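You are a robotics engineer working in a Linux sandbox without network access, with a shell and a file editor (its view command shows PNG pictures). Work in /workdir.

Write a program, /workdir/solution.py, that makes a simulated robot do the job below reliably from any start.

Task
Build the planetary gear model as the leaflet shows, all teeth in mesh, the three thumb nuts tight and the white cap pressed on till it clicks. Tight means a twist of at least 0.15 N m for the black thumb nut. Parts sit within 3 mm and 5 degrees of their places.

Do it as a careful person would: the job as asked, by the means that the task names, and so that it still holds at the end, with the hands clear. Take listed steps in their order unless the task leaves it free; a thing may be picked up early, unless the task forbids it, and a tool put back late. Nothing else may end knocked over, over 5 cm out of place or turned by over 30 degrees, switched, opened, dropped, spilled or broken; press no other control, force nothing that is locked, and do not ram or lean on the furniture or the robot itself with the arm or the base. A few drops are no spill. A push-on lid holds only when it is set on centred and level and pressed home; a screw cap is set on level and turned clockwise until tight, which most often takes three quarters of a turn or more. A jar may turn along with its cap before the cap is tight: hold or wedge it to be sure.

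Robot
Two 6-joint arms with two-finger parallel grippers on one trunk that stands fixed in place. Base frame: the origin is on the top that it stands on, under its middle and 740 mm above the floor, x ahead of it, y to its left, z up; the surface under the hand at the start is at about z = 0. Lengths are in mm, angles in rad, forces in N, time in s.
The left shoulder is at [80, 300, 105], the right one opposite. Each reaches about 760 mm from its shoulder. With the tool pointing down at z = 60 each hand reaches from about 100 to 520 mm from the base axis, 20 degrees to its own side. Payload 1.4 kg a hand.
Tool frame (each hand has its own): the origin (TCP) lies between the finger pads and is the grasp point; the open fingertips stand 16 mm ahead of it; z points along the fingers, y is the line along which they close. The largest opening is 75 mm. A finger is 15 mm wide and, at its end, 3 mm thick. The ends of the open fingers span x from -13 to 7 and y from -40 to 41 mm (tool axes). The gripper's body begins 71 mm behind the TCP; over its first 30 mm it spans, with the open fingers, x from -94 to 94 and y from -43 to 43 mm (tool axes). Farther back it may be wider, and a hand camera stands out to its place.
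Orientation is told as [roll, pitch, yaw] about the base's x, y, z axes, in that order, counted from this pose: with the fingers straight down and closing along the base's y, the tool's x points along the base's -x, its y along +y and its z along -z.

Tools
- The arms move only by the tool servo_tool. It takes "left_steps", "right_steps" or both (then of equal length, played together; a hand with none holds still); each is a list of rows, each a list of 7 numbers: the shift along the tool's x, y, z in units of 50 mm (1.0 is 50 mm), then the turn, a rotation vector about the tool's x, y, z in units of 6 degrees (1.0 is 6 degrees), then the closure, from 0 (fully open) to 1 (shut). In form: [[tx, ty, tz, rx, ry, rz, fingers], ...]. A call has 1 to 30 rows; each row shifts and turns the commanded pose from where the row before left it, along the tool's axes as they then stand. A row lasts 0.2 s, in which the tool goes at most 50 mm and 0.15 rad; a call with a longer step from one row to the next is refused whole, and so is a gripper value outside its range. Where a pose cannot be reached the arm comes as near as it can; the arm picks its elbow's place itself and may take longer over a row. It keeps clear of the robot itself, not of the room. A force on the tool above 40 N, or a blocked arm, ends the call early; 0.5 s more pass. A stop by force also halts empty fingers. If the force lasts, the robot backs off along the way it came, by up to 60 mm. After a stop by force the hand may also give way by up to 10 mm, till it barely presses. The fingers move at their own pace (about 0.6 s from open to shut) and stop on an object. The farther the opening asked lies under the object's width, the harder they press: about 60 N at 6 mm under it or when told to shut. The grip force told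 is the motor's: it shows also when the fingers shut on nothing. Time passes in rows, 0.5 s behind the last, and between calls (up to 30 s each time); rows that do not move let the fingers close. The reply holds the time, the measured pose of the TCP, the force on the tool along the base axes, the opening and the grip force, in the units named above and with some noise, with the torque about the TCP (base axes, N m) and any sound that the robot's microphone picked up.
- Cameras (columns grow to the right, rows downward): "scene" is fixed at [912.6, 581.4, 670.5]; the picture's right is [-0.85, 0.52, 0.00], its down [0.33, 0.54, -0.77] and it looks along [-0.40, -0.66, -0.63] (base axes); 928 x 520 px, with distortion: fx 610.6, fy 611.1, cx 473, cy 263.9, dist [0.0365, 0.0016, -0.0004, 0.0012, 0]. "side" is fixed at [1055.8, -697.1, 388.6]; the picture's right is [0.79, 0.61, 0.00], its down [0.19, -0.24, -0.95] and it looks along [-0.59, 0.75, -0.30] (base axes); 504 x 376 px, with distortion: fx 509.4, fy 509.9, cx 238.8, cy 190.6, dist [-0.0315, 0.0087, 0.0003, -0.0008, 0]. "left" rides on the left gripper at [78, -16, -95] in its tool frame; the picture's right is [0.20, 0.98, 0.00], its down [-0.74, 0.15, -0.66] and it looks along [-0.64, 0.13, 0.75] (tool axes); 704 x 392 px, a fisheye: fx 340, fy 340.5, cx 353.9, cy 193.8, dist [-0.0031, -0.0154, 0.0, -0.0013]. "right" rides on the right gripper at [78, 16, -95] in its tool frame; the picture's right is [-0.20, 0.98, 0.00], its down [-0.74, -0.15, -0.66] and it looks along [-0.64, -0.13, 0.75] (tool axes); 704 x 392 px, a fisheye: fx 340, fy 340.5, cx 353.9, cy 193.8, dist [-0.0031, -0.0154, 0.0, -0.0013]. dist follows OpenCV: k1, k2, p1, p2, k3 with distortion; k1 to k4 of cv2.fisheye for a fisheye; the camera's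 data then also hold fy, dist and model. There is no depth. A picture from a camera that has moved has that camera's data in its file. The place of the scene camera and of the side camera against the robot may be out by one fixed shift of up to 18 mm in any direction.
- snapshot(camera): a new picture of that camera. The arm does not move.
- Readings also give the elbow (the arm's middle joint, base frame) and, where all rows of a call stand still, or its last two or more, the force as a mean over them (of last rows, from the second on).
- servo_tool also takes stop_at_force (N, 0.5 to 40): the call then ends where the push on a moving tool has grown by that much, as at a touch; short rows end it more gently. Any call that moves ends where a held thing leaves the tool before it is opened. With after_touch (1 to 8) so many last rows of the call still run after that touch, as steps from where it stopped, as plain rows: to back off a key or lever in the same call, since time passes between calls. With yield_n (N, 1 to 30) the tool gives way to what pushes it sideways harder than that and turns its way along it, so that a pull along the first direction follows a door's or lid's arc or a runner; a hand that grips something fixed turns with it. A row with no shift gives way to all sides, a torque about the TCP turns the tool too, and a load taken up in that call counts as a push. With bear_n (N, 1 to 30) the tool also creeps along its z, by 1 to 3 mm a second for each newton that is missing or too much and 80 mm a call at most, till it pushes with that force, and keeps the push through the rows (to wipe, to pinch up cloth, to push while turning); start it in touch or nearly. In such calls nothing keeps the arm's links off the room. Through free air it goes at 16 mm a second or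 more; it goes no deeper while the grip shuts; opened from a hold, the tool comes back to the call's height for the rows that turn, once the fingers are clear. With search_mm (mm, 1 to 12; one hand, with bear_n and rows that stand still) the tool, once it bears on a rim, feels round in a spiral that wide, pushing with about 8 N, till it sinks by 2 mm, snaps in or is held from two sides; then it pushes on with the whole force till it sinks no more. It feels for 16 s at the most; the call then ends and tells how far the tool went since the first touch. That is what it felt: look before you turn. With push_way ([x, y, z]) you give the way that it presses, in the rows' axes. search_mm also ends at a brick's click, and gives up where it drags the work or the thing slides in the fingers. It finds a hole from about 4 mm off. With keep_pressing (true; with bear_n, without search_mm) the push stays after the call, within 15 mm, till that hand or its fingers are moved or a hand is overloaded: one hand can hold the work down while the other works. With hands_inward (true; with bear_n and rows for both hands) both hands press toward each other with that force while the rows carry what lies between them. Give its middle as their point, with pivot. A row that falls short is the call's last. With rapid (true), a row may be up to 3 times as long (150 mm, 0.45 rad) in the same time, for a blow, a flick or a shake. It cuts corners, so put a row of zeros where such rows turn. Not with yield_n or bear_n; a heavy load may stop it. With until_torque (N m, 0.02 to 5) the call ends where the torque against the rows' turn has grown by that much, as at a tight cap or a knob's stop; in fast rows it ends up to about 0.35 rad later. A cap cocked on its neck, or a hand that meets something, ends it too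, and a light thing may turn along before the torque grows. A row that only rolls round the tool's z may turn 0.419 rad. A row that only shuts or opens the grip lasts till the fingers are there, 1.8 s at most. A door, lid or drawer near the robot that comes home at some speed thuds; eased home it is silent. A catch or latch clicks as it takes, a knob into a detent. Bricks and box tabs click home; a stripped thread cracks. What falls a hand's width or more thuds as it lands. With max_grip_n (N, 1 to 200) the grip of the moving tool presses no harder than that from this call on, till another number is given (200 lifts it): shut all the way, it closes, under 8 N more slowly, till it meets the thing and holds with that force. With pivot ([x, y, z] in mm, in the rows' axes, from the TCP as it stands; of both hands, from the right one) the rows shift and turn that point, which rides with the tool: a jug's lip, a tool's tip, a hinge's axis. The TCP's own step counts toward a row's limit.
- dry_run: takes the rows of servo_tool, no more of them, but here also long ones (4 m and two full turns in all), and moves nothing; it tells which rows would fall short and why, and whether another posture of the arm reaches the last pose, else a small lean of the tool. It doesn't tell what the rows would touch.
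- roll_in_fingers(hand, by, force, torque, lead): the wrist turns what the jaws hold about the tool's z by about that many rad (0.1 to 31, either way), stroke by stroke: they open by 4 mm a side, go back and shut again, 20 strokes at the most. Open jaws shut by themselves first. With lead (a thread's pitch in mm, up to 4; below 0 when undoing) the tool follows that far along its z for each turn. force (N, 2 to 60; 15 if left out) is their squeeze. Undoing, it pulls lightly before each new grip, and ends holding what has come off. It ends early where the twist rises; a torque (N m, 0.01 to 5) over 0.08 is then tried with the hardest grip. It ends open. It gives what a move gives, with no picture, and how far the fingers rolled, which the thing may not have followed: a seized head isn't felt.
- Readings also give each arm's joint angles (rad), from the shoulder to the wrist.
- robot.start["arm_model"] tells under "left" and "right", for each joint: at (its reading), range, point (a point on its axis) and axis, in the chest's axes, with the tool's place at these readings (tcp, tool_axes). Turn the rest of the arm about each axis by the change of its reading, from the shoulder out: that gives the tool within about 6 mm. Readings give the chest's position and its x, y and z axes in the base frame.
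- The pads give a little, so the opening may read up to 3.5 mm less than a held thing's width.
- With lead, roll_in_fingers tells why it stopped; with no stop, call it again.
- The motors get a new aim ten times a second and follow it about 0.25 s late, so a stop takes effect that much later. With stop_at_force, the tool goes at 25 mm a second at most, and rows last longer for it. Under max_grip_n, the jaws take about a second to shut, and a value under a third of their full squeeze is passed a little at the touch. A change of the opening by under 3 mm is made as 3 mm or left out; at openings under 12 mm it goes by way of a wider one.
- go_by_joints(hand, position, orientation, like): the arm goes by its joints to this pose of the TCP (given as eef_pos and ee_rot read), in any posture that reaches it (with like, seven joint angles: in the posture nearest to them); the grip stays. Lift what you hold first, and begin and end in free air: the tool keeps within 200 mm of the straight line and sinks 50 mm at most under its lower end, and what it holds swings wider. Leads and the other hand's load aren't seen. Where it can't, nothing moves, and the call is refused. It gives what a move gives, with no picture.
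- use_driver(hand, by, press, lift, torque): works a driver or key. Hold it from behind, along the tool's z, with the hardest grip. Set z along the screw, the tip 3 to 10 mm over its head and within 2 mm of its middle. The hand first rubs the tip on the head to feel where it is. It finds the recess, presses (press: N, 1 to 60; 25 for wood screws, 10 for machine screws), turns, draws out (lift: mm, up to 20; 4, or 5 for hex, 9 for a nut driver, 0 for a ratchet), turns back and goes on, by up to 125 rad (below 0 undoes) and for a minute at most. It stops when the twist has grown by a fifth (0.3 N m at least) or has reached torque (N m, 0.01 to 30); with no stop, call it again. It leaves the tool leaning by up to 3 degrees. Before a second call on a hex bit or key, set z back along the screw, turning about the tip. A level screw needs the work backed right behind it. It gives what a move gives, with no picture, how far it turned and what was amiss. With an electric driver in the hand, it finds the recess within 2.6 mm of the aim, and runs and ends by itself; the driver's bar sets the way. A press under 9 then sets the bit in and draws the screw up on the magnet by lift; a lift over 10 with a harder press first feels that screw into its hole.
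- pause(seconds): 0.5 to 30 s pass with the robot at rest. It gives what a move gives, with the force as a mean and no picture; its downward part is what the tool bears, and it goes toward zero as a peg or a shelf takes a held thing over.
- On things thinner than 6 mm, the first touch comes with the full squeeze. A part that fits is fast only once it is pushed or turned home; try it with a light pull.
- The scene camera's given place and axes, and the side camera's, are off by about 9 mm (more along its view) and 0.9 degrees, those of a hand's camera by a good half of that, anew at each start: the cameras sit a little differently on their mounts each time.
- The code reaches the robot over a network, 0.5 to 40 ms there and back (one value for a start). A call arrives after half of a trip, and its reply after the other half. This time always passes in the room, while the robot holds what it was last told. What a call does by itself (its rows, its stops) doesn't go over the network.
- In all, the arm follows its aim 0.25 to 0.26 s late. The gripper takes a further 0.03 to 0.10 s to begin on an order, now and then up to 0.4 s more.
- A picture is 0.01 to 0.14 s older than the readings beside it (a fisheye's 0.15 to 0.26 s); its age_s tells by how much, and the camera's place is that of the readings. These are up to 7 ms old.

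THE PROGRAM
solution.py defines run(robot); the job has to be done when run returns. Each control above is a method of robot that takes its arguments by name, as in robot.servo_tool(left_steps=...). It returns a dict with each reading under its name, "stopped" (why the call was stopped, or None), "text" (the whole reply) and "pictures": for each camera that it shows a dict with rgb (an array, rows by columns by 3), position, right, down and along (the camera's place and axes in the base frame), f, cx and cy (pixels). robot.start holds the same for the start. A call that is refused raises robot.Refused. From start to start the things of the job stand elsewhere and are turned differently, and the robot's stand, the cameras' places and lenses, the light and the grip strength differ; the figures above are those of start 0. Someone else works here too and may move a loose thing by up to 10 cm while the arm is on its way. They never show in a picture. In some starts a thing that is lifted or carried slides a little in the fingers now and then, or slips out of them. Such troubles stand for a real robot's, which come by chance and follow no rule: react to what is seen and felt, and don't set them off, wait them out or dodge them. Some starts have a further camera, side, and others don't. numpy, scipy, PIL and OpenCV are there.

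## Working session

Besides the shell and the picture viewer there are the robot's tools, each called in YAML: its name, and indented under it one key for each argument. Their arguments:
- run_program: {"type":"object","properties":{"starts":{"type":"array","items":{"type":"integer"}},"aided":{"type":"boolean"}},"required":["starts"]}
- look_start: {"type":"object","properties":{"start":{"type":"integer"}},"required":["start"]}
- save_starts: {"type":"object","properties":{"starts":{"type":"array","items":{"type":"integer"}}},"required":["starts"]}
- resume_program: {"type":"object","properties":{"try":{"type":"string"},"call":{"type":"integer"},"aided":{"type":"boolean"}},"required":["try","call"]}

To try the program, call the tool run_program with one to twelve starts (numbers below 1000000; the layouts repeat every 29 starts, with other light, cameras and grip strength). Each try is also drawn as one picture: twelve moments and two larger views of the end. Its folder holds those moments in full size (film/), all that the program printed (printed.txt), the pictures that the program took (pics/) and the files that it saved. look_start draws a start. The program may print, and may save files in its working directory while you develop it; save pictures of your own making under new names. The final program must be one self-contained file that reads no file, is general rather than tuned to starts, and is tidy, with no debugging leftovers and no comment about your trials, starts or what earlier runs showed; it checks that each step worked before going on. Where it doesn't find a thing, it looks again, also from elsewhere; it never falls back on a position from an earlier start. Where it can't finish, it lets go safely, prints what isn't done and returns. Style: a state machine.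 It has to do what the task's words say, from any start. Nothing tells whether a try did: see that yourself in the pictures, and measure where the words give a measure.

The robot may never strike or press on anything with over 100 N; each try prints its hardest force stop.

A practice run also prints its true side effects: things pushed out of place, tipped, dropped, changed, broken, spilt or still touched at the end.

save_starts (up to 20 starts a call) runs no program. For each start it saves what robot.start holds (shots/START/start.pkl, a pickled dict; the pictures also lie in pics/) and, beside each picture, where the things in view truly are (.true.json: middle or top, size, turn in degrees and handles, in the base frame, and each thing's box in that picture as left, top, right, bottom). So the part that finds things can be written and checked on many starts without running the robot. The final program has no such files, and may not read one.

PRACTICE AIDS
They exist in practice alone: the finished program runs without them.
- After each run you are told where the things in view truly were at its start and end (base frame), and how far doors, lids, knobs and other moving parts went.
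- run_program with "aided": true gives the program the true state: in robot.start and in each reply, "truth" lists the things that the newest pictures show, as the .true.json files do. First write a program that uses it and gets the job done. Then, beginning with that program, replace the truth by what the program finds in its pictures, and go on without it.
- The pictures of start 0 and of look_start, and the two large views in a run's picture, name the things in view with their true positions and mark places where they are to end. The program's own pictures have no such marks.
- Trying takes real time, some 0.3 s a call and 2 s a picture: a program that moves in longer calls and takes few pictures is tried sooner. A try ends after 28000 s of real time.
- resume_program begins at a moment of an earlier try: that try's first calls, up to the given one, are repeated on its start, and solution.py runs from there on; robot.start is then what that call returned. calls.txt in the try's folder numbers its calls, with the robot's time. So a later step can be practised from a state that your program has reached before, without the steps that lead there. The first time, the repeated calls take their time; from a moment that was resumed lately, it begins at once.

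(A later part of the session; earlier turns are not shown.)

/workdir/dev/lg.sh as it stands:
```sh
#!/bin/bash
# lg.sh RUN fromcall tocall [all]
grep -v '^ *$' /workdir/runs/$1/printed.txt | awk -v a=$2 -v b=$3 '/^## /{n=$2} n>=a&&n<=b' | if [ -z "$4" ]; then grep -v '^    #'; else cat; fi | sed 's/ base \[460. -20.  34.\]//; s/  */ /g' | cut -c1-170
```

```bash
cd /workdir; dev/lg.sh 019_start0 0 800 | head -330
```

```text
## 0 survey t=0 real=0
## 1 calibrate t=0 real=3
## 32 take_stock t=48 real=59
## 33 choose_job t=48 real=62
## 33 change_arms bearing [-45. 0.] t=48 real=62
 settle True 0 [-0.91 2.57 -2.98] [ 0.67 -0.09 0.4 ] q2 1.85
 settle True 0 [ 0.54 1.4 -1.33] [ 0.31 -0.1 0.59] q2 1.71
## 68 find_part bearing [-45. 0.] t=115 real=143
## 71 take_part bearing [-45. 0.] t=120 real=149
 settle True 3 [ 0.54 0.32 -3.54] [ 0.78 -0.81 -1.2 ] q2 1.01
## 83 carry_part bearing [-45. 0.] t=134 real=198
 => 86 off [-5.29 1.84 59.34] tip [ 0.5 -0.2] yaw 1.1 F [-0.4 -0.7 -0.1] w 26.6 TRUE [-5. 2.] z 58.6 yaw 121.0 tilt 1
## 86 line_up bearing [-45. 0.] t=139 real=207
 => 89 off [-0.85 1.25 50.39] tip [-0.44 0.11] yaw 0.3 F [-2.2 -0.9 0.2] w 26.6 TRUE [-1. 1.] z 49.6 yaw 120.0 tilt 0
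 settle True 1 [ 0.59 0.8 -5.28] [ 0.82 -0.75 0.46] q2 1.21
## 90 pass_gate bearing [-45. 0.] t=142 real=215
 => 95 off [-1.05 -2.98 26.56] tip [2.19 1.88] yaw -0.6 F [-0.6 -0.1 -1.4] w 26.6 TRUE [-1. -3.] z 24.6 yaw 119.0 tilt 3
## 95 line_up bearing [-45. 0.] t=147 real=224
 settle True 9 [-0. -0.15 -3.22] [ 1. -0.89 0.18] q2 1.26
 => 106 off [ 0.63 -0.68 24.05] tip [0.65 0.93] yaw -0.3 F [-0.5 -0.7 -0.4] w 26.6 TRUE [ 1. -0.] z 22.6 yaw 120.0 tilt 1
 settle True 6 [-0.11 0.19 -3.52] [ 0.99 -1.1 -0.18] q2 1.26
 => 114 off [ 0. 1.02 24.45] tip [0.67 0.79] yaw 0.3 F [-1.4 -0.1 -0.2] w 26.6 TRUE [1. 1.] z 23.6 yaw 120.0 tilt 1
 settle False 12 [-0.58 0.01 -4.2 ] [ 0.99 -1.03 0.21] q2 1.26
 => 128 off [ 1.34 -0.22 24.93] tip [0.77 0.68] yaw -0.3 F [ 0. -1.5 -0.8] w 26.6 TRUE [ 2. -0.] z 23.6 yaw 120.0 tilt 1
 settle False 12 [-0.24 -0.44 -2.42] [ 0.89 -1.28 0.15] q2 1.26
 => 142 off [ 0.12 1. 23.1 ] tip [1.08 0.84] yaw -0.2 F [ 0.8 1. -0.5] w 26.6 TRUE [1. 2.] z 21.6 yaw 120.0 tilt 1
## 142 pass_gate bearing [-45. 0.] t=189 real=293
 => 147 off [-0.67 -0.21 18.38] tip [1.61 1.32] yaw -0.2 F [ 1.4 0.4 -0.9] w 26.6 TRUE [ 0. -0.] z 16.6 yaw 120.0 tilt 2
## 147 push_home bearing [-45. 0.] t=194 real=315
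 => 152 off [-0.83 -0.38 2.48] tip [0.04 0.27] yaw -0.2 F [ 0.3 -0.2 -0.5] w 26.6 TRUE [ 0. -0.] z 1.6 yaw 120.0 tilt 0
## 152 let_go bearing [-45. 0.] t=200 real=351
## 156 choose_job bearing [-45. 0.] t=204 real=358
## 156 find_part bearing [ 22.5 -38.97] t=204 real=358
## 159 take_part bearing [ 22.5 -38.97] t=209 real=364
 settle True 2 [ 0.24 -0.89 -1.79] [ 0.37 -0.46 -0.75] q2 1.06
## 170 carry_part bearing [ 22.5 -38.97] t=222 real=411
 => 173 off [-4.09 1.38 54.9 ] tip [ 0.35 -0.17] yaw 1.0 F [-2.7 -0.7 -1.8] w 26.6 TRUE [-4.5 0.97] z 54.6 yaw 119.0 tilt 1
## 173 line_up bearing [ 22.5 -38.97] t=227 real=419
 => 176 off [-0.11 2.1 53.6 ] tip [-0.52 -0.31] yaw 0.4 F [2.3 2.2 1.8] w 26.6 TRUE [-0.5 1.97] z 53.6 yaw 118.0 tilt 0
 settle True 2 [-0.06 0.35 -5.85] [ 0.8 -0.79 0.74] q2 0.85
## 178 pass_gate bearing [ 22.5 -38.97] t=232 real=426
 => 183 off [-0.15 -2.96 25.62] tip [2.19 1.72] yaw -1.0 F [-3.3 -2.1 -1.7] w 26.6 TRUE [-0.5 -3.03] z 24.6 yaw 117.0 tilt 3
## 183 line_up bearing [ 22.5 -38.97] t=236 real=434
 settle False 12 [-0.54 -0.24 -3.93] [ 1.1 -1.06 0.36] q2 0.91
 => 197 off [ 0.44 0.85 24.78] tip [0.63 0.93] yaw -0.3 F [-1.9 -0.5 -1.6] w 26.6 TRUE [-0.5 0.97] z 24.6 yaw 118.0 tilt 2
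## 197 pass_gate bearing [ 22.5 -38.97] t=249 real=453
 => 202 off [ 0.49 0.2 18.26] tip [1.16 1.28] yaw -0.3 F [-2.3 -1.3 -1.7] w 26.8 TRUE [ 0.5 -0.03] z 17.6 yaw 118.0 tilt 2
## 202 push_home bearing [ 22.5 -38.97] t=254 real=473
 => 207 off [0.17 0.06 1.58] tip [-0.16 0.26] yaw -0.3 F [-1.6 -0.6 -1.1] w 26.6 TRUE [-0.5 -0.03] z 1.6 yaw 118.0 tilt 0
## 207 let_go bearing [ 22.5 -38.97] t=260 real=502
## 211 choose_job bearing [ 22.5 -38.97] t=265 real=509
## 211 find_part bearing [0 0] t=265 real=509
## 214 take_part bearing [0 0] t=270 real=514
 settle True 1 [-0.29 -1.01 -2.88] [ 0.24 -0.86 -0.33] q2 1.00
## 224 carry_part bearing [0 0] t=282 real=559
 => 227 off [-0.22 5.17 60.07] tip [-2.47 -2.07] yaw 1.1 F [-3. -1.8 -1.8] w 26.8 TRUE [0. 5.] z 58.6 yaw 131.0 tilt 3
## 227 line_up bearing [0 0] t=287 real=568
 => 230 off [-0.61 2.35 26.83] tip [ 0.02 -0.19] yaw 0.8 F [-3.2 -2. -0.3] w 26.8 TRUE [0. 2.] z 26.6 yaw 130.0 tilt 0
 settle True 4 [-0.12 -0.13 -3.68] [ 0.4 -0.88 -0.05] q2 0.79
 => 236 off [ 0.76 -0.22 20.13] tip [0.57 0.19] yaw -0.2 F [-1.2 -0.3 -0.2] w 26.8 TRUE [1. 0.] z 19.6 yaw 129.0 tilt 1
 settle True 1 [ 0.15 -0.31 -3.74] [ 0.27 -1.06 0.88] q2 0.79
 => 239 off [ 0.53 0.32 20.21] tip [0.66 0.04] yaw -0.9 F [-2.8 -2.3 -1.6] w 26.8 TRUE [1. 0.] z 19.6 yaw 129.0 tilt 1
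## 239 pass_gate bearing [0 0] t=298 real=587
 => 244 off [-0.03 -0.15 14.79] tip [1.23 0.4 ] yaw -0.9 F [ 0.4 -0.9 -0.7] w 26.8 TRUE [0. 0.] z 13.6 yaw 129.0 tilt 1
## 244 line_up bearing [0 0] t=303 real=608
 settle False 12 [ 0.14 0.38 -4.08] [ 0.86 -0.4 -2.2 ] q2 0.81
 => 258 off [ 1.22 -0.44 20.66] tip [-0.05 0.61] yaw 2.1 F [-3.5 -3. -1.5] w 26.8 TRUE [ 1. -1.] z 19.6 yaw 132.0 tilt 1
 settle True 1 [-0.09 0.3 -4.11] [ 0.58 -0.54 -0.87] q2 0.82
 => 261 off [ 0.46 0.35 20.8 ] tip [0.1 0.3] yaw 0.9 F [0. 1.4 0.6] w 26.8 TRUE [0. 0.] z 20.6 yaw 131.0 tilt 0
## 261 pass_gate bearing [0 0] t=318 real=667
 => 266 off [-0.12 -0.13 14.36] tip [0.83 0.92] yaw 0.8 F [-2.9 -2.2 -1. ] w 26.8 TRUE [0. 0.] z 13.6 yaw 131.0 tilt 1
## 266 push_home bearing [0 0] t=323 real=690
 => 271 off [-0.56 -0.29 2.05] tip [0.02 0.15] yaw 1.0 F [ 1.4 0.8 -0.1] w 26.8 TRUE [0. 0.] z 1.6 yaw 131.0 tilt 0
## 271 let_go bearing [0 0] t=329 real=727
## 275 choose_job bearing [0 0] t=334 real=735
## 275 change_arms bearing [22.5 38.97] t=334 real=735
 settle True 1 [ 0.21 -2.43 -2.88] [ 0.11 0.5 -0.49] q2 1.91
 settle True 2 [ 2.34 -1.39 -1.3 ] [-0.39 0.36 0.17] q2 1.88
## 306 find_part bearing [22.5 38.97] t=395 real=811
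## 309 take_part bearing [22.5 38.97] t=400 real=816
 settle True 4 [-0.32 -0.23 -5.26] [-0.28 -0.76 0.11] q2 0.74
## 322 carry_part bearing [22.5 38.97] t=415 real=868
 => 325 off [ 0.99 -3.35 55.47] tip [-1.52 1.57] yaw -1.0 F [ 2.8 -2.2 1.1] w 26.6 TRUE [ 0.5 -3.97] z 54.6 yaw 76.0 tilt 2
## 325 line_up bearing [22.5 38.97] t=419 real=876
 => 328 off [-1.12 -1.69 53.64] tip [-0.56 0.89] yaw -0.5 F [-5.4 3.9 -1.5] w 26.6 TRUE [-1.5 -1.97] z 53.6 yaw 77.0 tilt 1
 settle True 4 [ 1.45 -0.09 -4.96] [-0.57 -0.42 2.91] q2 0.65
## 332 pass_gate bearing [22.5 38.97] t=426 real=888
 => 337 off [-1.3 1.31 30.42] tip [ 1.19 -1.3 ] yaw -2.9 F [-5.7 3.4 -3.3] w 26.6 TRUE [-1.5 1.03] z 29.6 yaw 75.0 tilt 2
## 337 line_up bearing [22.5 38.97] t=430 real=898
 settle True 10 [-0.31 0.05 -3.02] [-1.18 -1.18 -0.91] q2 0.67
 => 349 off [ 0.96 0.08 24.05] tip [ 0.79 -0.97] yaw 1.0 F [-0.7 -0.2 -1.2] w 26.6 TRUE [ 0.5 -0.97] z 23.6 yaw 79.0 tilt 2
 settle False 12 [-0.48 0.72 -1.88] [-1.03 -0.85 -0.89] q2 0.69
 => 363 off [ 0.26 -1.55 22.3 ] tip [ 0.74 -0.66] yaw 0.8 F [ 1.8 -0.6 -0.2] w 26.6 TRUE [-0.5 -1.97] z 21.6 yaw 79.0 tilt 1
 settle True 5 [-0.13 -0. -3.56] [-0.83 -0.99 -1.86] q2 0.69
 => 370 off [ 0.59 -0.17 24.38] tip [ 0.57 -0.6 ] yaw 1.9 F [-1.9 1.2 -1.3] w 26.6 TRUE [-0.5 -0.97] z 23.6 yaw 80.0 tilt 1
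## 370 pass_gate bearing [22.5 38.97] t=459 real=953
 => 375 off [ 0.03 0.17 18. ] tip [ 1.4 -1.05] yaw 1.9 F [-8.5 6.3 -4.7] w 26.6 TRUE [-0.5 -0.97] z 17.6 yaw 80.0 tilt 2
## 375 push_home bearing [22.5 38.97] t=464 real=975
 => 380 off [-0.3 0.35 1.89] tip [-0.09 -0.19] yaw 1.5 F [ 3. -2.2 0.4] w 26.6 TRUE [-0.5 0.03] z 1.6 yaw 79.0 tilt 0
## 380 let_go bearing [22.5 38.97] t=471 real=1009
## 384 choose_job bearing [22.5 38.97] t=475 real=1017
## 384 find_part sun gear [0 0] t=475 real=1017
## 387 take_part sun gear [0 0] t=479 real=1021
 settle True 8 [-0.42 -0.23 -0.73] [-0.75 -0.87 -0.08] q2 1.90
## 403 carry_part sun gear [0 0] t=496 real=1054
 => 406 off [ 1.5 -1.61 60.03] tip [-3.36 3.24] yaw 0.5 F [-9.4 7.3 -5. ] w 49.4 TRUE [-2. 0.] z 57.6 yaw 80.0 tilt 5
## 406 line_up sun gear [0 0] t=500 real=1062
 => 409 off [ 1.09 -0.71 27.66] tip [-0.31 0.33] yaw 0.4 F [-4.9 4.8 -2.7] w 49.4 TRUE [-1. -1.] z 27.6 yaw 79.0 tilt 0
 settle True 4 [-0.42 -0.34 -2.42] [ 0.01 -0.44 -0.78] q2 0.72
## 413 pass_gate sun gear [0 0] t=508 real=1075
 => 418 off [-3.1 1.07 9.8 ] tip [ 1.38 -0.83] yaw 0.7 F [-7.7 4.3 -2.6] w 49.4 TRUE [-4. 1.] z 9.6 yaw 79.0 tilt 1
## 418 line_up sun gear [0 0] t=513 real=1089
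 settle True 7 [-0.17 0.25 -1.84] [-0.7 -0.62 0.36] q2 0.73
 => 427 off [ 0.35 -0.31 11.38] tip [ 0.43 -0.63] yaw -0.3 F [-2.9 1.9 -0.7] w 49.4 TRUE [-1. -1.] z 11.6 yaw 78.0 tilt 1
## 427 pass_gate sun gear [0 0] t=521 real=1103
 => 432 off [ 0.8 -0.27 2.68] tip [ 0.92 -1.29] yaw -0.2 F [-2.5 2.4 -1. ] w 49.4 TRUE [ 0. -1.] z 2.6 yaw 78.0 tilt 1
## 432 push_home sun gear [0 0] t=526 real=1118
 => 437 off [ 1.02 -0.4 2.47] tip [-0.24 -0.3 ] yaw -0.3 F [-1.3 1.7 -1.1] w 49.4 TRUE [-1. -1.] z 2.6 yaw 78.0 tilt 1
## 437 let_go sun gear [0 0] t=532 real=1141
## 441 choose_job sun gear [0 0] t=536 real=1147
## 441 change_arms planet gear [ 22.5 -38.97] t=536 real=1147
 settle True 1 [-0.49 1.76 -1.86] [0.02 0.03 0.3 ] q2 1.88
 settle True 1 [0.14 1.01 1.86] [ 0.87 -0.1 0.35] q2 1.81
## 471 find_part planet gear [ 22.5 -38.97] t=597 real=1221
## 474 take_part planet gear [ 22.5 -38.97] t=600 real=1224
 settle True 2 [ 0.21 -1.08 0.58] [ 0.53 -0.97 -0.14] q2 1.88
## 484 carry_part planet gear [ 22.5 -38.97] t=612 real=1244
 => 487 off [ 3.61 5.32 62.73] tip [-1.01 -0.83] yaw 0.6 F [3.3 3.4 2.6] w 49.3 TRUE [2.5 4.97] z 61.6 yaw 42.0 tilt 2
## 487 line_up planet gear [ 22.5 -38.97] t=616 real=1252
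 => 490 off [-1.84 -0.6 41.24] tip [0.63 0.73] yaw -0.1 F [3.3 3.2 0.9] w 49.3 TRUE [-2.5 -0.03] z 40.6 yaw 52.0 tilt 1
 settle True 2 [ 1.28 -0.4 -1.92] [ 0.74 -0.5 0.36] q2 1.08
## 492 pass_gate planet gear [ 22.5 -38.97] t=622 real=1262
 => 497 off [-1.82 -1.22 27.12] tip [1.79 1.57] yaw -0.5 F [-2. -0.5 -1.1] w 49.3 TRUE [-2.5 -1.03] z 25.6 yaw 51.0 tilt 2
## 497 line_up planet gear [ 22.5 -38.97] t=627 real=1271
 settle True 7 [-0.19 0.01 -4.41] [ 0.61 -0.94 -0.31] q2 1.15
 => 506 off [ 0.11 1.43 23.16] tip [0.56 0.35] yaw 0.5 F [-2.2 -0.1 0.1] w 49.3 TRUE [-1.5 1.97] z 22.6 yaw 52.0 tilt 0
 settle True 9 [-0.03 -0.06 -2.4 ] [ 0.87 -0.75 0.09] q2 1.14
 => 517 off [ 0.65 0.3 21.21] tip [0.37 0.5 ] yaw -4.5 F [ 1.4 1.4 -0.8] w 49.3 TRUE [-0.5 -0.03] z 20.6 yaw 52.0 tilt 1
## 517 pass_gate planet gear [ 22.5 -38.97] t=645 real=1300
 => 522 off [ 0.29 -0.32 8.55] tip [1.68 1.29] yaw -4.5 F [-1.1 -0.1 -0.7] w 49.3 TRUE [-0.5 -0.03] z 7.6 yaw 52.0 tilt 2
## 522 line_up planet gear [ 22.5 -38.97] t=650 real=1324
 settle True 8 [-0.06 -0.36 -2.32] [ 1.08 -1.16 0.95] q2 1.20
 => 532 off [ 0.23 0.09 12.09] tip [0.94 1.04] yaw -0.7 F [-0.5 -0.3 -1.2] w 49.3 TRUE [-0.5 -0.03] z 11.6 yaw 55.0 tilt 1
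## 532 pass_gate planet gear [ 22.5 -38.97] t=658 real=1370
 => 537 off [ 1.37 -0.27 9.34] tip [0.99 1.25] yaw -0.9 F [-3.2 -1.9 -2. ] w 49.3 TRUE [ 0.5 -0.03] z 8.6 yaw 55.0 tilt 1
## 537 line_up planet gear [ 22.5 -38.97] t=663 real=1398
 settle True 3 [ 0.17 -0.24 -2.42] [ 1.09 -1.2 0.9 ] q2 1.20
 => 542 off [ 0.53 0.15 12.35] tip [0.91 0.93] yaw -0.8 F [ 1.4 1.1 -0.5] w 49.3 TRUE [-0.5 -0.03] z 12.6 yaw 55.0 tilt 1
## 542 pass_gate planet gear [ 22.5 -38.97] t=667 real=1422
 => 547 off [ 1.04 -0.42 9.09] tip [0.94 1.01] yaw -0.8 F [-2.7 -1.2 -0.8] w 49.3 TRUE [ 0.5 -0.03] z 8.6 yaw 55.0 tilt 1
## 547 line_up planet gear [ 22.5 -38.97] t=672 real=1450
 settle True 6 [ 0.01 -0.21 -2.73] [ 1.13 -1.04 0.88] q2 1.19
 => 555 off [-0.18 0.65 12.44] tip [0.87 1.16] yaw -1.2 F [-0.4 -0.2 -0.6] w 49.3 TRUE [-1.5 0.97] z 11.6 yaw 55.0 tilt 1
## 555 pass_gate planet gear [ 22.5 -38.97] t=679 real=1490
 => 560 off [ 1.38 -0.73 8.92] tip [0.69 1.5 ] yaw -1.1 F [-2.4 -1.9 -1.6] w 49.3 TRUE [ 0.5 -0.03] z 8.6 yaw 55.0 tilt 2
## 560 line_up planet gear [ 22.5 -38.97] t=684 real=1516
 settle True 1 [-0.02 0.23 -1.55] [ 1.08 -0.91 1.06] q2 1.19
 => 563 off [ 1.29 0.19 11.35] tip [0.81 1.01] yaw -1.3 F [-0.3 -1.3 -0.5] w 49.3 TRUE [0.5 0.97] z 10.6 yaw 55.0 tilt 1
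## 563 pass_gate planet gear [ 22.5 -38.97] t=686 real=1528
 => 568 off [ 1.21 -0.51 8.75] tip [0.92 1.17] yaw -1.1 F [0.3 0.6 0.4] w 49.2 TRUE [ 0.5 -0.03] z 8.6 yaw 55.0 tilt 1
## 568 line_up planet gear [ 22.5 -38.97] t=691 real=1554
 settle False 12 [-0.45 -0.24 -1.48] [ 0.94 -1.03 0.6 ] q2 1.21
 => 582 off [ 1.47 -0.68 11.5 ] tip [0.88 1.09] yaw 0.9 F [ 0.3 -0.2 -0.1] w 49.2 TRUE [ 0.5 -0.03] z 11.6 yaw 57.0 tilt 1
 settle False 12 [-0.42 -0.17 -2.1 ] [ 1.01 -1.24 0.8 ] q2 1.21
 => 596 off [ 0.76 0.54 11.85] tip [1. 0.84] yaw 1.0 F [0.8 0.5 0. ] w 49.2 TRUE [-0.5 0.97] z 11.6 yaw 57.0 tilt 1
## 596 pass_gate planet gear [ 22.5 -38.97] t=716 real=1680
 => 601 off [ 1.37 -0.03 10.7 ] tip [0.98 1.07] yaw 0.9 F [-1.2 -0.9 -1.2] w 49.2 TRUE [ 0.5 -0.03] z 10.6 yaw 57.0 tilt 1
## 601 line_up planet gear [ 22.5 -38.97] t=721 real=1707
 settle True 2 [ 0.25 0.26 -2.6 ] [ 0.1 -0.99 0.55] q2 1.21
 => 605 off [ 0.51 0.06 12.32] tip [ 0.71 -0.04] yaw -2.4 F [-1. -0.6 -0.6] w 49.2 TRUE [-0.5 -0.03] z 12.6 yaw 54.0 tilt 0
## 605 pass_gate planet gear [ 22.5 -38.97] t=724 real=1724
 => 610 off [ 1.02 -0.51 7.77] tip [0.86 0.37] yaw 1.4 F [ 0.3 -0.2 -0.1] w 49.2 TRUE [ 0.5 -0.03] z 7.6 yaw 54.0 tilt 1
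## 610 push_home planet gear [ 22.5 -38.97] t=729 real=1751
 => 615 off [ 1.05 -0.43 6.72] tip [ 0.19 -0.47] yaw 0.2 F [-0.6 0.1 -0.1] w 49.2 TRUE [-0.5 -0.03] z 6.6 yaw 53.0 tilt 1
 => 620 off [ 1.01 -0.33 5.67] tip [ 0.07 -0.95] yaw -0.5 F [-1. 0. -0.1] w 49.2 TRUE [ 0.5 -0.03] z 5.6 yaw 52.0 tilt 1
 => 625 off [ 1.28 -0.34 2.92] tip [ 0.17 -2.26] yaw -1.4 F [0.5 0.2 1. ] w 49.2 TRUE [ 0.5 -0.03] z 1.6 yaw 51.0 tilt 2
 => 630 off [ 1.43 -0.32 2.87] tip [ 0.1 -2.21] yaw -1.5 F [-3.6 -2.8 -1.2] w 49.2 TRUE [ 0.5 -0.03] z 1.6 yaw 51.0 tilt 3
 => 635 off [ 1.5 -0.32 2.73] tip [ 0.04 -2.22] yaw -1.6 F [1. 0.6 0.5] w 49.2 TRUE [ 0.5 -0.03] z 1.6 yaw 51.0 tilt 3
 [636] stopped in row 10 (right hand): the arm was blocked (hand on something outside); the commanded pose is now the measured one
 => 640 off [ 1.52 -0.24 2.65] tip [ 0.1 -2.25] yaw -1.5 F [0.5 0.7 1.2] w 49.2 TRUE [ 0.5 -0.03] z 1.6 yaw 51.0 tilt 2
## 640 let_go planet gear [ 22.5 -38.97] t=766 real=1976
## 644 choose_job planet gear [ 22.5 -38.97] t=770 real=1985
## 644 find_part planet gear [22.5 38.97] t=770 real=1985
## 647 take_part planet gear [22.5 38.97] t=774 real=1990
 settle True 8 [0.64 0.57 0.27] [-0.44 -1.01 1.14] q2 1.29
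## 663 carry_part planet gear [22.5 38.97] t=791 real=2028
 => 666 off [-5.17 -1.69 47.71] tip [1.11 0.84] yaw 4.4 F [-1.7 -0.8 -2. ] w 49.4 TRUE [-5.5 -0.97] z 46.6 yaw 112.0 tilt 1
## 666 line_up planet gear [22.5 38.97] t=795 real=2036
 settle True 3 [-0.61 -0.12 -2.66] [ 0.75 -0.73 -0.39] q2 0.74
## 669 pass_gate planet gear [22.5 38.97] t=798 real=2041
 => 674 off [-1.74 -2.61 19.26] tip [2.68 2.34] yaw 0.2 F [1.5 1.2 1.8] w 49.4 TRUE [-0.5 -1.97] z 17.6 yaw 112.0 tilt 3
## 674 line_up planet gear [22.5 38.97] t=803 real=2057
 settle True 7 [ 0.38 -0.01 -1.36] [ 0.64 -0.62 -0.35] q2 0.89
 => 683 off [-0.13 -0.53 19.74] tip [0.83 0.6 ] yaw 0.5 F [0.7 0. 0.6] w 49.4 TRUE [ 0.5 -0.97] z 19.6 yaw 112.0 tilt 1
 settle True 4 [-0.04 -0.32 -3.58] [ 0.48 -0.68 -0.53] q2 0.89
 => 689 off [ 0.6 0.35 22.22] tip [0.44 0.27] yaw 0.4 F [3.2 2.1 1.3] w 49.4 TRUE [1.5 0.03] z 21.6 yaw 112.0 tilt 0
## 689 pass_gate planet gear [22.5 38.97] t=816 real=2115
 => 694 off [0.57 0.14 3.05] tip [1.67 1.01] yaw 0.4 F [-1.1 -0.6 0.3] w 49.4 TRUE [-0.5 0.03] z 1.6 yaw 112.0 tilt 2
## 694 push_home planet gear [22.5 38.97] t=821 real=2138
 => 699 off [0.98 0.35 2.78] tip [ 0.1 -0.07] yaw 0.3 F [-0.8 -1.4 0.9] w 49.4 TRUE [-0.5 0.03] z 2.6 yaw 112.0 tilt 1
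 => 704 off [0.78 0.35 2.8 ] tip [-0.11 -0.27] yaw 0.3 F [1.2 1.7 1.6] w 49.4 TRUE [-0.5 0.03] z 2.6 yaw 112.0 tilt 1
 => 709 off [0.79 0.42 2.78] tip [-0.25 -0.38] yaw 0.3 F [-2.4 -1.4 -0.4] w 49.4 TRUE [-0.5 0.03] z 2.6 yaw 112.0 tilt 1
 => 714 off [1.03 0.51 2.73] tip [-0.46 -0.42] yaw 0.2 F [4.2 2.7 2.9] w 49.4 TRUE [-0.5 1.03] z 2.6 yaw 112.0 tilt 1
 [715] stopped in row 11 (right hand): the arm was blocked; the commanded pose is now the measured one
 => 719 off [0.89 0.42 2.81] tip [-0.36 -0.35] yaw 0.3 F [-4.1 -2.7 -0.6] w 49.4 TRUE [-0.5 1.03] z 2.6 yaw 112.0 tilt 1
 [720] stopped in row 9 (right hand): the arm was blocked; the commanded pose is now the measured one
 => 724 off [1.12 0.55 2.84] tip [-0.98 -0.6 ] yaw 0.2 F [-5.1 -2.2 -0.5] w 49.4 TRUE [-0.5 1.03] z 1.6 yaw 112.0 tilt 1
 [725] stopped in row 8 (right hand): the arm was blocked; the commanded pose is now the measured one
 => 729 off [1.25 0.55 2.83] tip [-1.05 -0.63] yaw 0.2 F [-2.5 -1.2 0.2] w 49.4 TRUE [-0.5 1.03] z 1.6 yaw 112.0 tilt 1
## 729 let_go planet gear [22.5 38.97] t=862 real=2391
## 733 choose_job planet gear [22.5 38.97] t=866 real=2397
## 733 find_part planet gear [-45. 0.] t=866 real=2397
 ~~^^
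 File "/workdir/dev/sol.py", line 1052, in find_part
 view = arm.look()
 File "/workdir/dev/sol.py", line 726, in look
 picture = self.robot.snapshot(camera=self.side)["pictures"][self.side]
 ~~~~~~~~~~~~~~~~~~~^^^^^^^^^^^^^^^^^^
 File "/workdir/dev/dv.py", line 32, in f
 if time.time()-s.t0>s.budget: raise SystemError('dev budget')
 ^^^^^^^^^^^^^^^^^^^^^^^^^^^^^^^
SystemError: dev budget
END call 735 t=870 real=2401
```

```bash
cd /workdir; dev/lg.sh 019_start1 0 800 | tail -n +8 | head -220
```

```text
## 60 take_part carrier [0 0] t=96 real=120
 settle True 3 [0.08 0.83 0.77] [-0.59 -1.13 -0.13] q2 2.15
## 71 carry_part carrier [0 0] t=109 real=137
 => 74 off [ 1.4 -4.76 81.66] tip [-0.63 0.89] yaw -0.6 F [-3.7 3.6 -2.8] w 12.8 TRUE [-7. -4.] z 77.6 yaw 89.0 tilt 2
## 74 line_up carrier [0 0] t=114 real=147
 => 77 off [-2.83 -0.56 61.99] tip [ 0.94 -0.57] yaw -0.5 F [ 4.7 -3.9 0.8] w 12.8 TRUE [-11. 0.] z 59.6 yaw 89.0 tilt 1
 settle True 2 [-0.79 1.14 -4.2 ] [-0.64 -0.12 0.3 ] q2 0.80
## 79 pass_gate carrier [0 0] t=119 real=156
 => 84 off [ 0.78 -0.29 47.18] tip [ 1.22 -1.86] yaw -0.2 F [-1.1 0.2 -1.1] w 12.8 TRUE [-8. 0.] z 43.6 yaw 90.0 tilt 2
## 84 line_up carrier [0 0] t=124 real=165
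 settle True 8 [ 0.14 0.36 -2.41] [-1.2 -1.19 -0.13] q2 0.87
 => 94 off [ 0.47 -1.27 42.35] tip [ 0.23 -0.23] yaw 0.1 F [-0.4 0.4 -0.7] w 12.8 TRUE [-9. -1.] z 40.6 yaw 90.0 tilt 0
 settle True 3 [-0.33 0.21 -3.23] [-0.92 -0.18 -0.18] q2 0.87
 => 99 off [ 1.17 0.23 42.71] tip [-0.03 -0.67] yaw 0.2 F [-2.5 1.7 -1.2] w 12.8 TRUE [-8. 0.] z 39.6 yaw 90.0 tilt 1
 settle True 3 [-0.27 0.15 -2.9 ] [-0.8 -0.41 0.1 ] q2 0.87
 => 104 off [ 0.41 -0.28 42.67] tip [ 0.09 -0.63] yaw -0.1 F [-0.3 0.6 -1.2] w 12.8 TRUE [-9. 0.] z 40.6 yaw 90.0 tilt 1
## 104 pass_gate carrier [0 0] t=140 real=197
 => 109 off [ 0.59 -0.56 41.61] tip [ 0.25 -0.7 ] yaw 0.0 F [-0.6 0.8 -1.2] w 12.8 TRUE [-8. 0.] z 39.6 yaw 90.0 tilt 1
## 109 line_up carrier [0 0] t=145 real=212
 settle False 12 [-0.25 0.5 -2.5 ] [-0.95 -0.43 0.18] q2 0.86
 => 123 off [ 0.73 -0.39 42.22] tip [ 0.12 -0.89] yaw -0.1 F [-0.9 1.5 -2.1] w 12.8 TRUE [-8. 0.] z 39.6 yaw 90.0 tilt 1
## 123 pass_gate carrier [0 0] t=157 real=232
 => 128 off [ 1.2 -0.89 41.52] tip [ 0.04 -0.88] yaw -0.3 F [ 1.1 -0.2 0. ] w 12.8 TRUE [-8. -1.] z 38.6 yaw 90.0 tilt 1
## 128 line_up carrier [0 0] t=162 real=248
 settle False 12 [-0.15 0.57 -2.16] [-0.9 -0.59 -0.16] q2 0.86
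 => 142 off [-0.19 -0.11 41.7 ] tip [ 0.34 -0.89] yaw 0.2 F [-1.8 0.6 -1.3] w 12.8 TRUE [-9. 0.] z 39.6 yaw 90.0 tilt 1
 settle True 7 [ 0.23 0.07 -2.2 ] [-1.02 -0.71 -0.11] q2 0.86
 => 151 off [-0.95 -0.38 41.84] tip [ 0.43 -0.86] yaw 0.2 F [-0.7 1.1 -0.8] w 12.8 TRUE [-10. 0.] z 39.6 yaw 90.0 tilt 1
## 151 pass_gate carrier [0 0] t=182 real=298
 => 156 off [-1.03 -0.47 40.59] tip [ 0.27 -0.53] yaw 0.0 F [ 0.2 -0.9 -0.8] w 12.8 TRUE [-10. 0.] z 38.6 yaw 90.0 tilt 1
## 156 line_up carrier [0 0] t=187 real=312
 settle False 12 [ 1.52 -0.03 -1.74] [-0.87 -0.08 -0.08] q2 0.85
 => 170 off [-0.49 -0.26 41.13] tip [-0.19 -0.78] yaw -0.0 F [ 4.3 -4. 0.5] w 12.8 TRUE [-10. 0.] z 38.6 yaw 90.0 tilt 1
 settle True 8 [-0.04 0.3 -2.03] [-0.66 0.15 0.17] q2 0.85
 => 180 off [ 1.48 -0.44 42.01] tip [-0.28 -0.61] yaw 0.1 F [-0.4 0.3 -0.4] w 12.8 TRUE [-8. 0.] z 39.6 yaw 90.0 tilt 1
## 180 pass_gate carrier [0 0] t=208 real=381
 => 185 off [ 1.49 -0.59 41.65] tip [-0.05 -0.75] yaw 0.0 F [-3.5 2.2 -1.9] w 12.8 TRUE [-8. 0.] z 38.6 yaw 90.0 tilt 1
## 185 line_up carrier [0 0] t=213 real=395
 settle True 1 [-0.28 -0.2 -1.84] [-0.83 -0.31 -0.04] q2 0.85
 => 188 off [ 0.33 0.04 41.53] tip [ 0.14 -0.71] yaw 0.7 F [-2.7 4.1 -2.8] w 12.8 TRUE [-9. 0.] z 39.6 yaw 91.0 tilt 1
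## 188 pass_gate carrier [0 0] t=215 real=399
 => 193 off [ 0.89 -0.34 41.26] tip [ 0.12 -0.63] yaw 0.8 F [ 0. -0.4 -0.4] w 12.8 TRUE [-8. 0.] z 38.6 yaw 91.0 tilt 1
## 193 line_up carrier [0 0] t=220 real=415
 settle False 12 [ 1.53 -1.14 -1.63] [-1.17 -0.95 -0.06] q2 0.84
 => 207 off [-1.85 0.81 41.49] tip [ 0.61 -1.15] yaw -0.7 F [-0.9 0.8 -1.3] w 12.8 TRUE [-11. 1.] z 38.6 yaw 89.0 tilt 1
 settle True 4 [-0.23 0.01 -2.26] [-0.83 -0.61 0.05] q2 0.84
 => 213 off [ 0.7 -0.39 41.85] tip [ 0.45 -0.76] yaw -0.7 F [-0.6 -0.6 -0.2] w 12.8 TRUE [-9. 0.] z 39.6 yaw 89.0 tilt 1
## 213 pass_gate carrier [0 0] t=237 real=455
 => 218 off [ 1.42 -0.79 41.17] tip [ 0.12 -0.48] yaw -0.8 F [-1.3 0.9 -1.5] w 12.8 TRUE [-8. -1.] z 39.6 yaw 89.0 tilt 1
## 218 line_up carrier [0 0] t=242 real=470
 settle True 8 [-0.01 -0.16 -1.61] [-0.38 -0.89 -0.15] q2 0.84
 => 228 off [-2.32 -0.41 41.53] tip [ 0.72 -0.28] yaw -0.0 F [-2.3 0.7 -2.6] w 12.8 TRUE [-12. 0.] z 39.6 yaw 90.0 tilt 0
## 228 pass_gate carrier [0 0] t=251 real=484
 => 233 off [-2.71 -0.17 29.1 ] tip [ 1.54 -1.38] yaw 0.1 F [-0.1 1.1 0.1] w 12.8 TRUE [-12. 0.] z 25.6 yaw 90.0 tilt 2
## 233 push_home carrier [0 0] t=256 real=494
 => 238 off [-2.8 -0.17 22.27] tip [ 0.44 -0.07] yaw 0.1 F [-1.1 1.4 -0.4] w 12.8 TRUE [-12. 0.] z 20.6 yaw 90.0 tilt 0
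 => 243 off [-2.82 -0.25 22.24] tip [0.48 0.12] yaw 0.0 F [-2.9 2.2 -1.9] w 12.8 TRUE [-12. 0.] z 20.6 yaw 90.0 tilt 0
 => 248 off [-3.02 -0.24 22.23] tip [0.56 0.13] yaw 0.0 F [ 0.3 -0.5 0.2] w 12.8 TRUE [-12. 0.] z 20.6 yaw 90.0 tilt 0
## 248 let_go carrier [0 0] t=274 real=560
## 252 choose_job carrier [0 0] t=279 real=565
## 252 find_part thumb nut [-45. 0.] t=279 real=565
## 255 take_part thumb nut [-45. 0.] t=283 real=569
 settle True 6 [ 0.6 -0.71 0.76] [ 0.56 -0.58 -0.8 ] q2 1.08
## 269 carry_part thumb nut [-45. 0.] t=298 real=587
 => 272 off [-5.19 0.83 55.64] tip [ 0.48 -0.37] yaw 0.0 F [-0.1 0.1 -0.5] w 22.6 TRUE [-6. 1.] z 56.6 yaw 59.0 tilt 0
## 272 line_up thumb nut [-45. 0.] t=303 real=595
 => 275 off [-1.59 -1.06 51.99] tip [-0.17 -0. ] yaw 0.1 F [ 2. -1.9 2.2] w 22.6 TRUE [-2. -1.] z 52.6 yaw 59.0 tilt 1
 settle True 4 [ 0.03 -0.14 -3.47] [-0.75 -0.77 -0.77] q2 1.09
 => 281 off [ 1.75 1.02 43.01] tip [ 0.16 -0.29] yaw 1.0 F [ 0.2 0.7 -1. ] w 22.6 TRUE [1. 1.] z 43.6 yaw 60.0 tilt 0
 settle True 2 [ 0.01 0.38 -3.35] [-0.11 -0.9 -3.09] q2 1.09
 => 285 off [ 0.87 -0.64 42.96] tip [0.54 0.24] yaw 3.2 F [-0.4 0.5 -0.9] w 22.6 TRUE [ 0. -0.] z 43.6 yaw 62.0 tilt 1
## 285 pass_gate thumb nut [-45. 0.] t=313 real=615
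 => 290 off [ 1.01 -0.51 31.94] tip [ 0.48 -0.51] yaw 3.2 F [-1.5 1.4 -2. ] w 22.6 TRUE [ 0. -0.] z 32.6 yaw 62.0 tilt 0
## 290 push_home thumb nut [-45. 0.] t=318 real=634
 => 295 off [ 1.39 -0.76 31.65] tip [-0.06 -0.41] yaw 1.3 F [-0.8 0.9 -0.8] w 22.6 TRUE [ 0. -0.] z 32.6 yaw 60.0 tilt 0
## 295 screw_nut thumb nut [-45. 0.] t=324 real=668
 turned 0 [-0.13 1.66 -1.15] [-0.11 0.31 -0.61] M [ 0.05 -0.09 0.04] F [ 1.9 -2.9 0.2] w 22.6
 TRUE [ 0. -0.] z 32.6 yaw 25.0 tilt 0
 back [-1.47 0.22 -5.75] [0.72 0.5 0.42]
 settle True 1 [-1.23 -0.07 -0.11] [ 0.23 -0.01 0.4 ] q2 1.07
 turned 1 [0.06 1.04 0.17] [-0.17 0.62 -0.85] M [-0.09 0. 0.1 ] F [-3.7 2.7 0.7] w 22.9
 back [-1.68 0.12 -3.57] [0.52 0.4 0.28]
 settle True 1 [-1.72 -0.18 -0.31] [0.27 0.01 0.34] q2 1.07
 turned 2 [-0.3 1.45 -0.15] [-0.13 0.7 -0.73] M [-0.03 -0.1 0.14] F [-5.7 4. -0.5] w 22.9
 TRUE [ 0. -0.] z 31.6 yaw -112.0 tilt 0
 back [-2.36 0.16 -5.53] [0.63 0.59 0.37]
 settle True 2 [-1.42 0.75 0.61] [ 0.6 -0.31 0.42] q2 1.08
 turned 3 [-0.26 1.34 0.92] [-0.13 0.5 -0.94] M [-0.1 -0.05 0.12] F [-6.8 5. -0.8] w 22.8
 back [-1.68 -0.45 -5.42] [0.52 0.3 0.25]
 settle True 2 [-1.39 -0.71 -1.41] [ 0.36 -0.45 0.19] q2 1.08
 turned 4 [-0.07 1.1 -0.86] [ 0.1 0.42 -1.15] M [0. 0.03 0.07] F [-4.9 3.9 0.8] w 22.9
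 TRUE [ 0. -0.] z 31.6 yaw 112.0 tilt 0 base [460. -21. 34.]
 back [-1.93 -0.41 -5.82] [0.62 0.41 0.3 ]
 settle True 1 [-1.7 -0.43 -0.58] [ 0.37 -0.18 -0.52] q2 1.08
 turned 5 [-0.78 0.88 -0.1 ] [-0.13 0.62 -1.02] M [-0.03 -0.18 0.04] F [-5.7 3.3 -0.9] w 22.8
 back [-1.28 0.35 -5.25] [0.58 0.5 0.42]
 settle True 1 [-1.12 -0.13 -0.44] [ 0.2 -0.07 0.37] q2 1.08
 turned 6 [-0.56 0.41 0.01] [-0.14 0.62 -1.04] M [-0.04 0.01 0.11] F [-5.3 3.5 1.1] w 23.0
 TRUE [-1. -0.] z 31.6 yaw -25.0 tilt 0
 back [-1.43 0.62 -4.24] [0.52 0.34 0.24]
 settle True 1 [-1.35 0.19 0.68] [ 0.14 -0.04 0.2 ] q2 1.08
 turned 7 [-0.71 1.25 0.98] [-0.12 0.69 -0.82] M [ 0.02 -0.15 0.12] F [-6.4 3.5 0.3] w 22.8
 back [-1.77 -0.06 -3.82] [0.39 0.45 0.33]
 settle True 1 [-1.41 -0.2 1.92] [0.13 0.02 0.34] q2 1.08
 turned 8 [-0.46 1.22 1.98] [-0.24 0.45 -1.1 ] M [ 0.03 -0.03 0.1 ] F [-1.4 0.3 -0.5] w 23.0
 TRUE [ 0. -0.] z 30.6 yaw -161.0 tilt 0
 back [-1.58 0.85 -6.01] [0.56 0.61 0.46]
 settle True 1 [-1.34 0.44 -1.19] [ 0.14 -0.01 0.42] q2 1.07
 turned 9 [-0.64 1.18 -0.83] [-0.22 0.71 -0.85] M [-0.03 -0.15 0.09] F [-5.5 3.4 0.6] w 22.8
 back [-2.07 0.83 -5.59] [0.64 0.61 0.29]
 settle True 2 [-1.52 0.86 -1. ] [ 0.47 -0.19 0.4 ] q2 1.07
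 turned 10 [-0.69 1.09 -0.47] [-0.31 0.75 -0.91] M [ 0.02 -0.04 0.11] F [-4.5 3.3 -0.2] w 23.0
 TRUE [ 0. -0.] z 30.6 yaw 64.0 tilt 0 base [459. -21. 34.]
 back [-1.66 -0.38 -4.8 ] [0.34 0.46 0.16]
 settle True 1 [-1.37 -0.69 -0.9 ] [-0.08 0.02 0.16] q2 1.08
 turned 11 [-0.89 1.43 -1.04] [-0.23 0.65 -1.21] M [0. 0. 0.06] F [ 0.7 -1.5 -0.7] w 22.9
 back [-1.45 0.42 -5.39] [0.53 0.55 0.12]
 settle True 1 [-1.81 -0.08 -0.01] [0.12 0.11 0.05] q2 1.08
 turned 12 [-0.79 1.33 0.15] [-0.32 0.56 -1.21] M [ 0.04 -0.03 0.08] F [-0.7 -1. 0.8] w 23.2
 TRUE [ 0. -0.] z 30.6 yaw -72.0 tilt 0 base [459. -20. 34.]
 back [-1.77 0.17 -5.09] [0.51 0.63 0.05]
 settle True 2 [-1.4 -0.06 0.54] [0.15 0.06 0.11] q2 1.08
 turned 13 [-0.42 1.24 0.98] [-0.26 0.61 -1.15] M [-0.04 -0.08 0.12] F [-5.8 4.9 0.5] w 22.8
 back [-1.89 -0.06 -4.09] [0.41 0.56 0.08]
 settle True 1 [-1.37 -0.09 -1.22] [0.16 0.07 0.11] q2 1.08
 turned 14 [-0.25 1.53 -0.61] [-0.2 0.84 -1.16] M [-0.02 -0.02 0.09] F [-3.1 3.3 0.3] w 23.2
 TRUE [ 0. -0.] z 29.6 yaw 152.0 tilt 0 base [459. -21. 34.]
 back [-2.61 0.55 -7.16] [ 0.74 0.79 -0.04]
 settle True 1 [-1.75 0.87 -1.38] [ 0.33 -0.02 0.03] q2 1.08
 turned 15 [-0.82 1.8 -1.07] [-0.26 0.72 -1.18] M [0.02 0.02 0.12] F [-4.1 2.3 0.8] w 22.9
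 back [-1.73 0.09 -5.84] [0.55 0.61 0.05]
 settle True 3 [-1.24 1.46 -0.04] [ 0.48 -0.09 -0.41] q2 1.08
 turned 16 [-0.52 1.32 0.43] [-0.27 0.66 -1.21] M [-0.04 -0.05 0.1 ] F [-5.2 3.3 -0.4] w 23.2
 TRUE [ 0. -0.] z 29.6 yaw 15.0 tilt 0 base [459. -21. 34.]
 back [-2.02 0.67 -6.11] [0.38 0.81 0.14]
 settle True 1 [-1.31 0.49 0.09] [-0.02 0.09 0.18] q2 1.07
 turned 17 [-0.74 1.21 0.28] [-0.48 0.65 -1.18] M [ 0.07 -0.01 0.13] F [ 0. -1.3 0.7] w 22.9
 back [-1.65 0.19 -5.17] [0.5 0.58 0.22]
 settle True 1 [-1.63 -0.18 -1.47] [0.05 0.13 0.2 ] q2 1.08
 turned 18 [-0.44 1.67 -1.05] [-0.08 0.94 -1.18] M [ 0. -0.12 0.11] F [-7.7 5.3 -0.3] w 23.2
 TRUE [0. 1.] z 28.6 yaw -122.0 tilt 0 base [459. -21. 34.]
 back [-2.06 0.21 -4.92] [0.28 0.7 0. ]
 settle True 3 [-1.52 1.08 0.91] [0.05 0.14 0.1 ] q2 1.07
 turned 19 [-0.95 2.01 -0.14] [-0.36 0.48 -1.35] M [ 0.04 -0.03 0.11] F [-0.3 -0.6 0.5] w 22.9
 back [-1.55 0.2 -5.62] [0.5 0.55 0.13]
 settle True 1 [-1.45 -0.43 -0.07] [-0.02 0.05 0.15] q2 1.08
 turned 20 [-0.7 1.48 0.15] [-0.42 0.65 -1.37] M [ 0.01 -0.09 0.08] F [-2.2 2.9 -0.2] w 23.2
 TRUE [ 0. -0.] z 28.6 yaw 101.0 tilt 0 base [459. -20. 34.]
 back [-1.82 -0.15 -4.2 ] [ 0.41 0.61 -0.14]
 settle True 1 [-1.31 -0.02 -1.72] [0.19 0.05 0.01] q2 1.08
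 turned 21 [-0.31 1.66 -1.37] [-0.24 0.64 -1.45] M [-0.06 -0.05 0.12] F [-5.3 3.9 0.1] w 22.8
 back [-1.81 -0.35 -5.15] [0.33 0.59 0.02]
 settle True 1 [-1.04 -0.09 0.23] [ 0.15 -0.12 0.07] q2 1.08
 turned 22 [-0.3 0.96 0.53] [-0.33 0.56 -1.51] M [-0.01 -0.04 0.12] F [-5.6 4.7 -0.6] w 23.0
 TRUE [ 0. -0.] z 28.6 yaw -37.0 tilt 0 base [459. -20. 34.]
 back [-1.21 0.36 -6.03] [ 0.47 0.55 -0.01]
 settle True 1 [-1.05 0.09 -1.69] [-0.05 0.02 -0.01] q2 1.07
 turned 23 [-0.52 1.57 -1.27] [-0.07 0.94 -1.54] M [-0.05 0.01 0.08] F [-5.2 2.8 -0.1] w 22.8
 back [-1.89 0.64 -4.61] [ 0.4 0.63 -0.03]
 settle True 1 [-1.55 0.66 1.18] [ 0.13 0.13 -0.01] q2 1.07
## 447 let_go thumb nut [-45. 0.] t=660 real=1720
## 451 choose_job thumb nut [-45. 0.] t=664 real=1726
## 451 tidy_up thumb nut [-45. 0.] t=664 real=1726
 settle True 0 [ 1.41 0.71 -0.72] [-0.66 0.07 -0.77] q2 1.66
END call 466 t=695 real=1760
```

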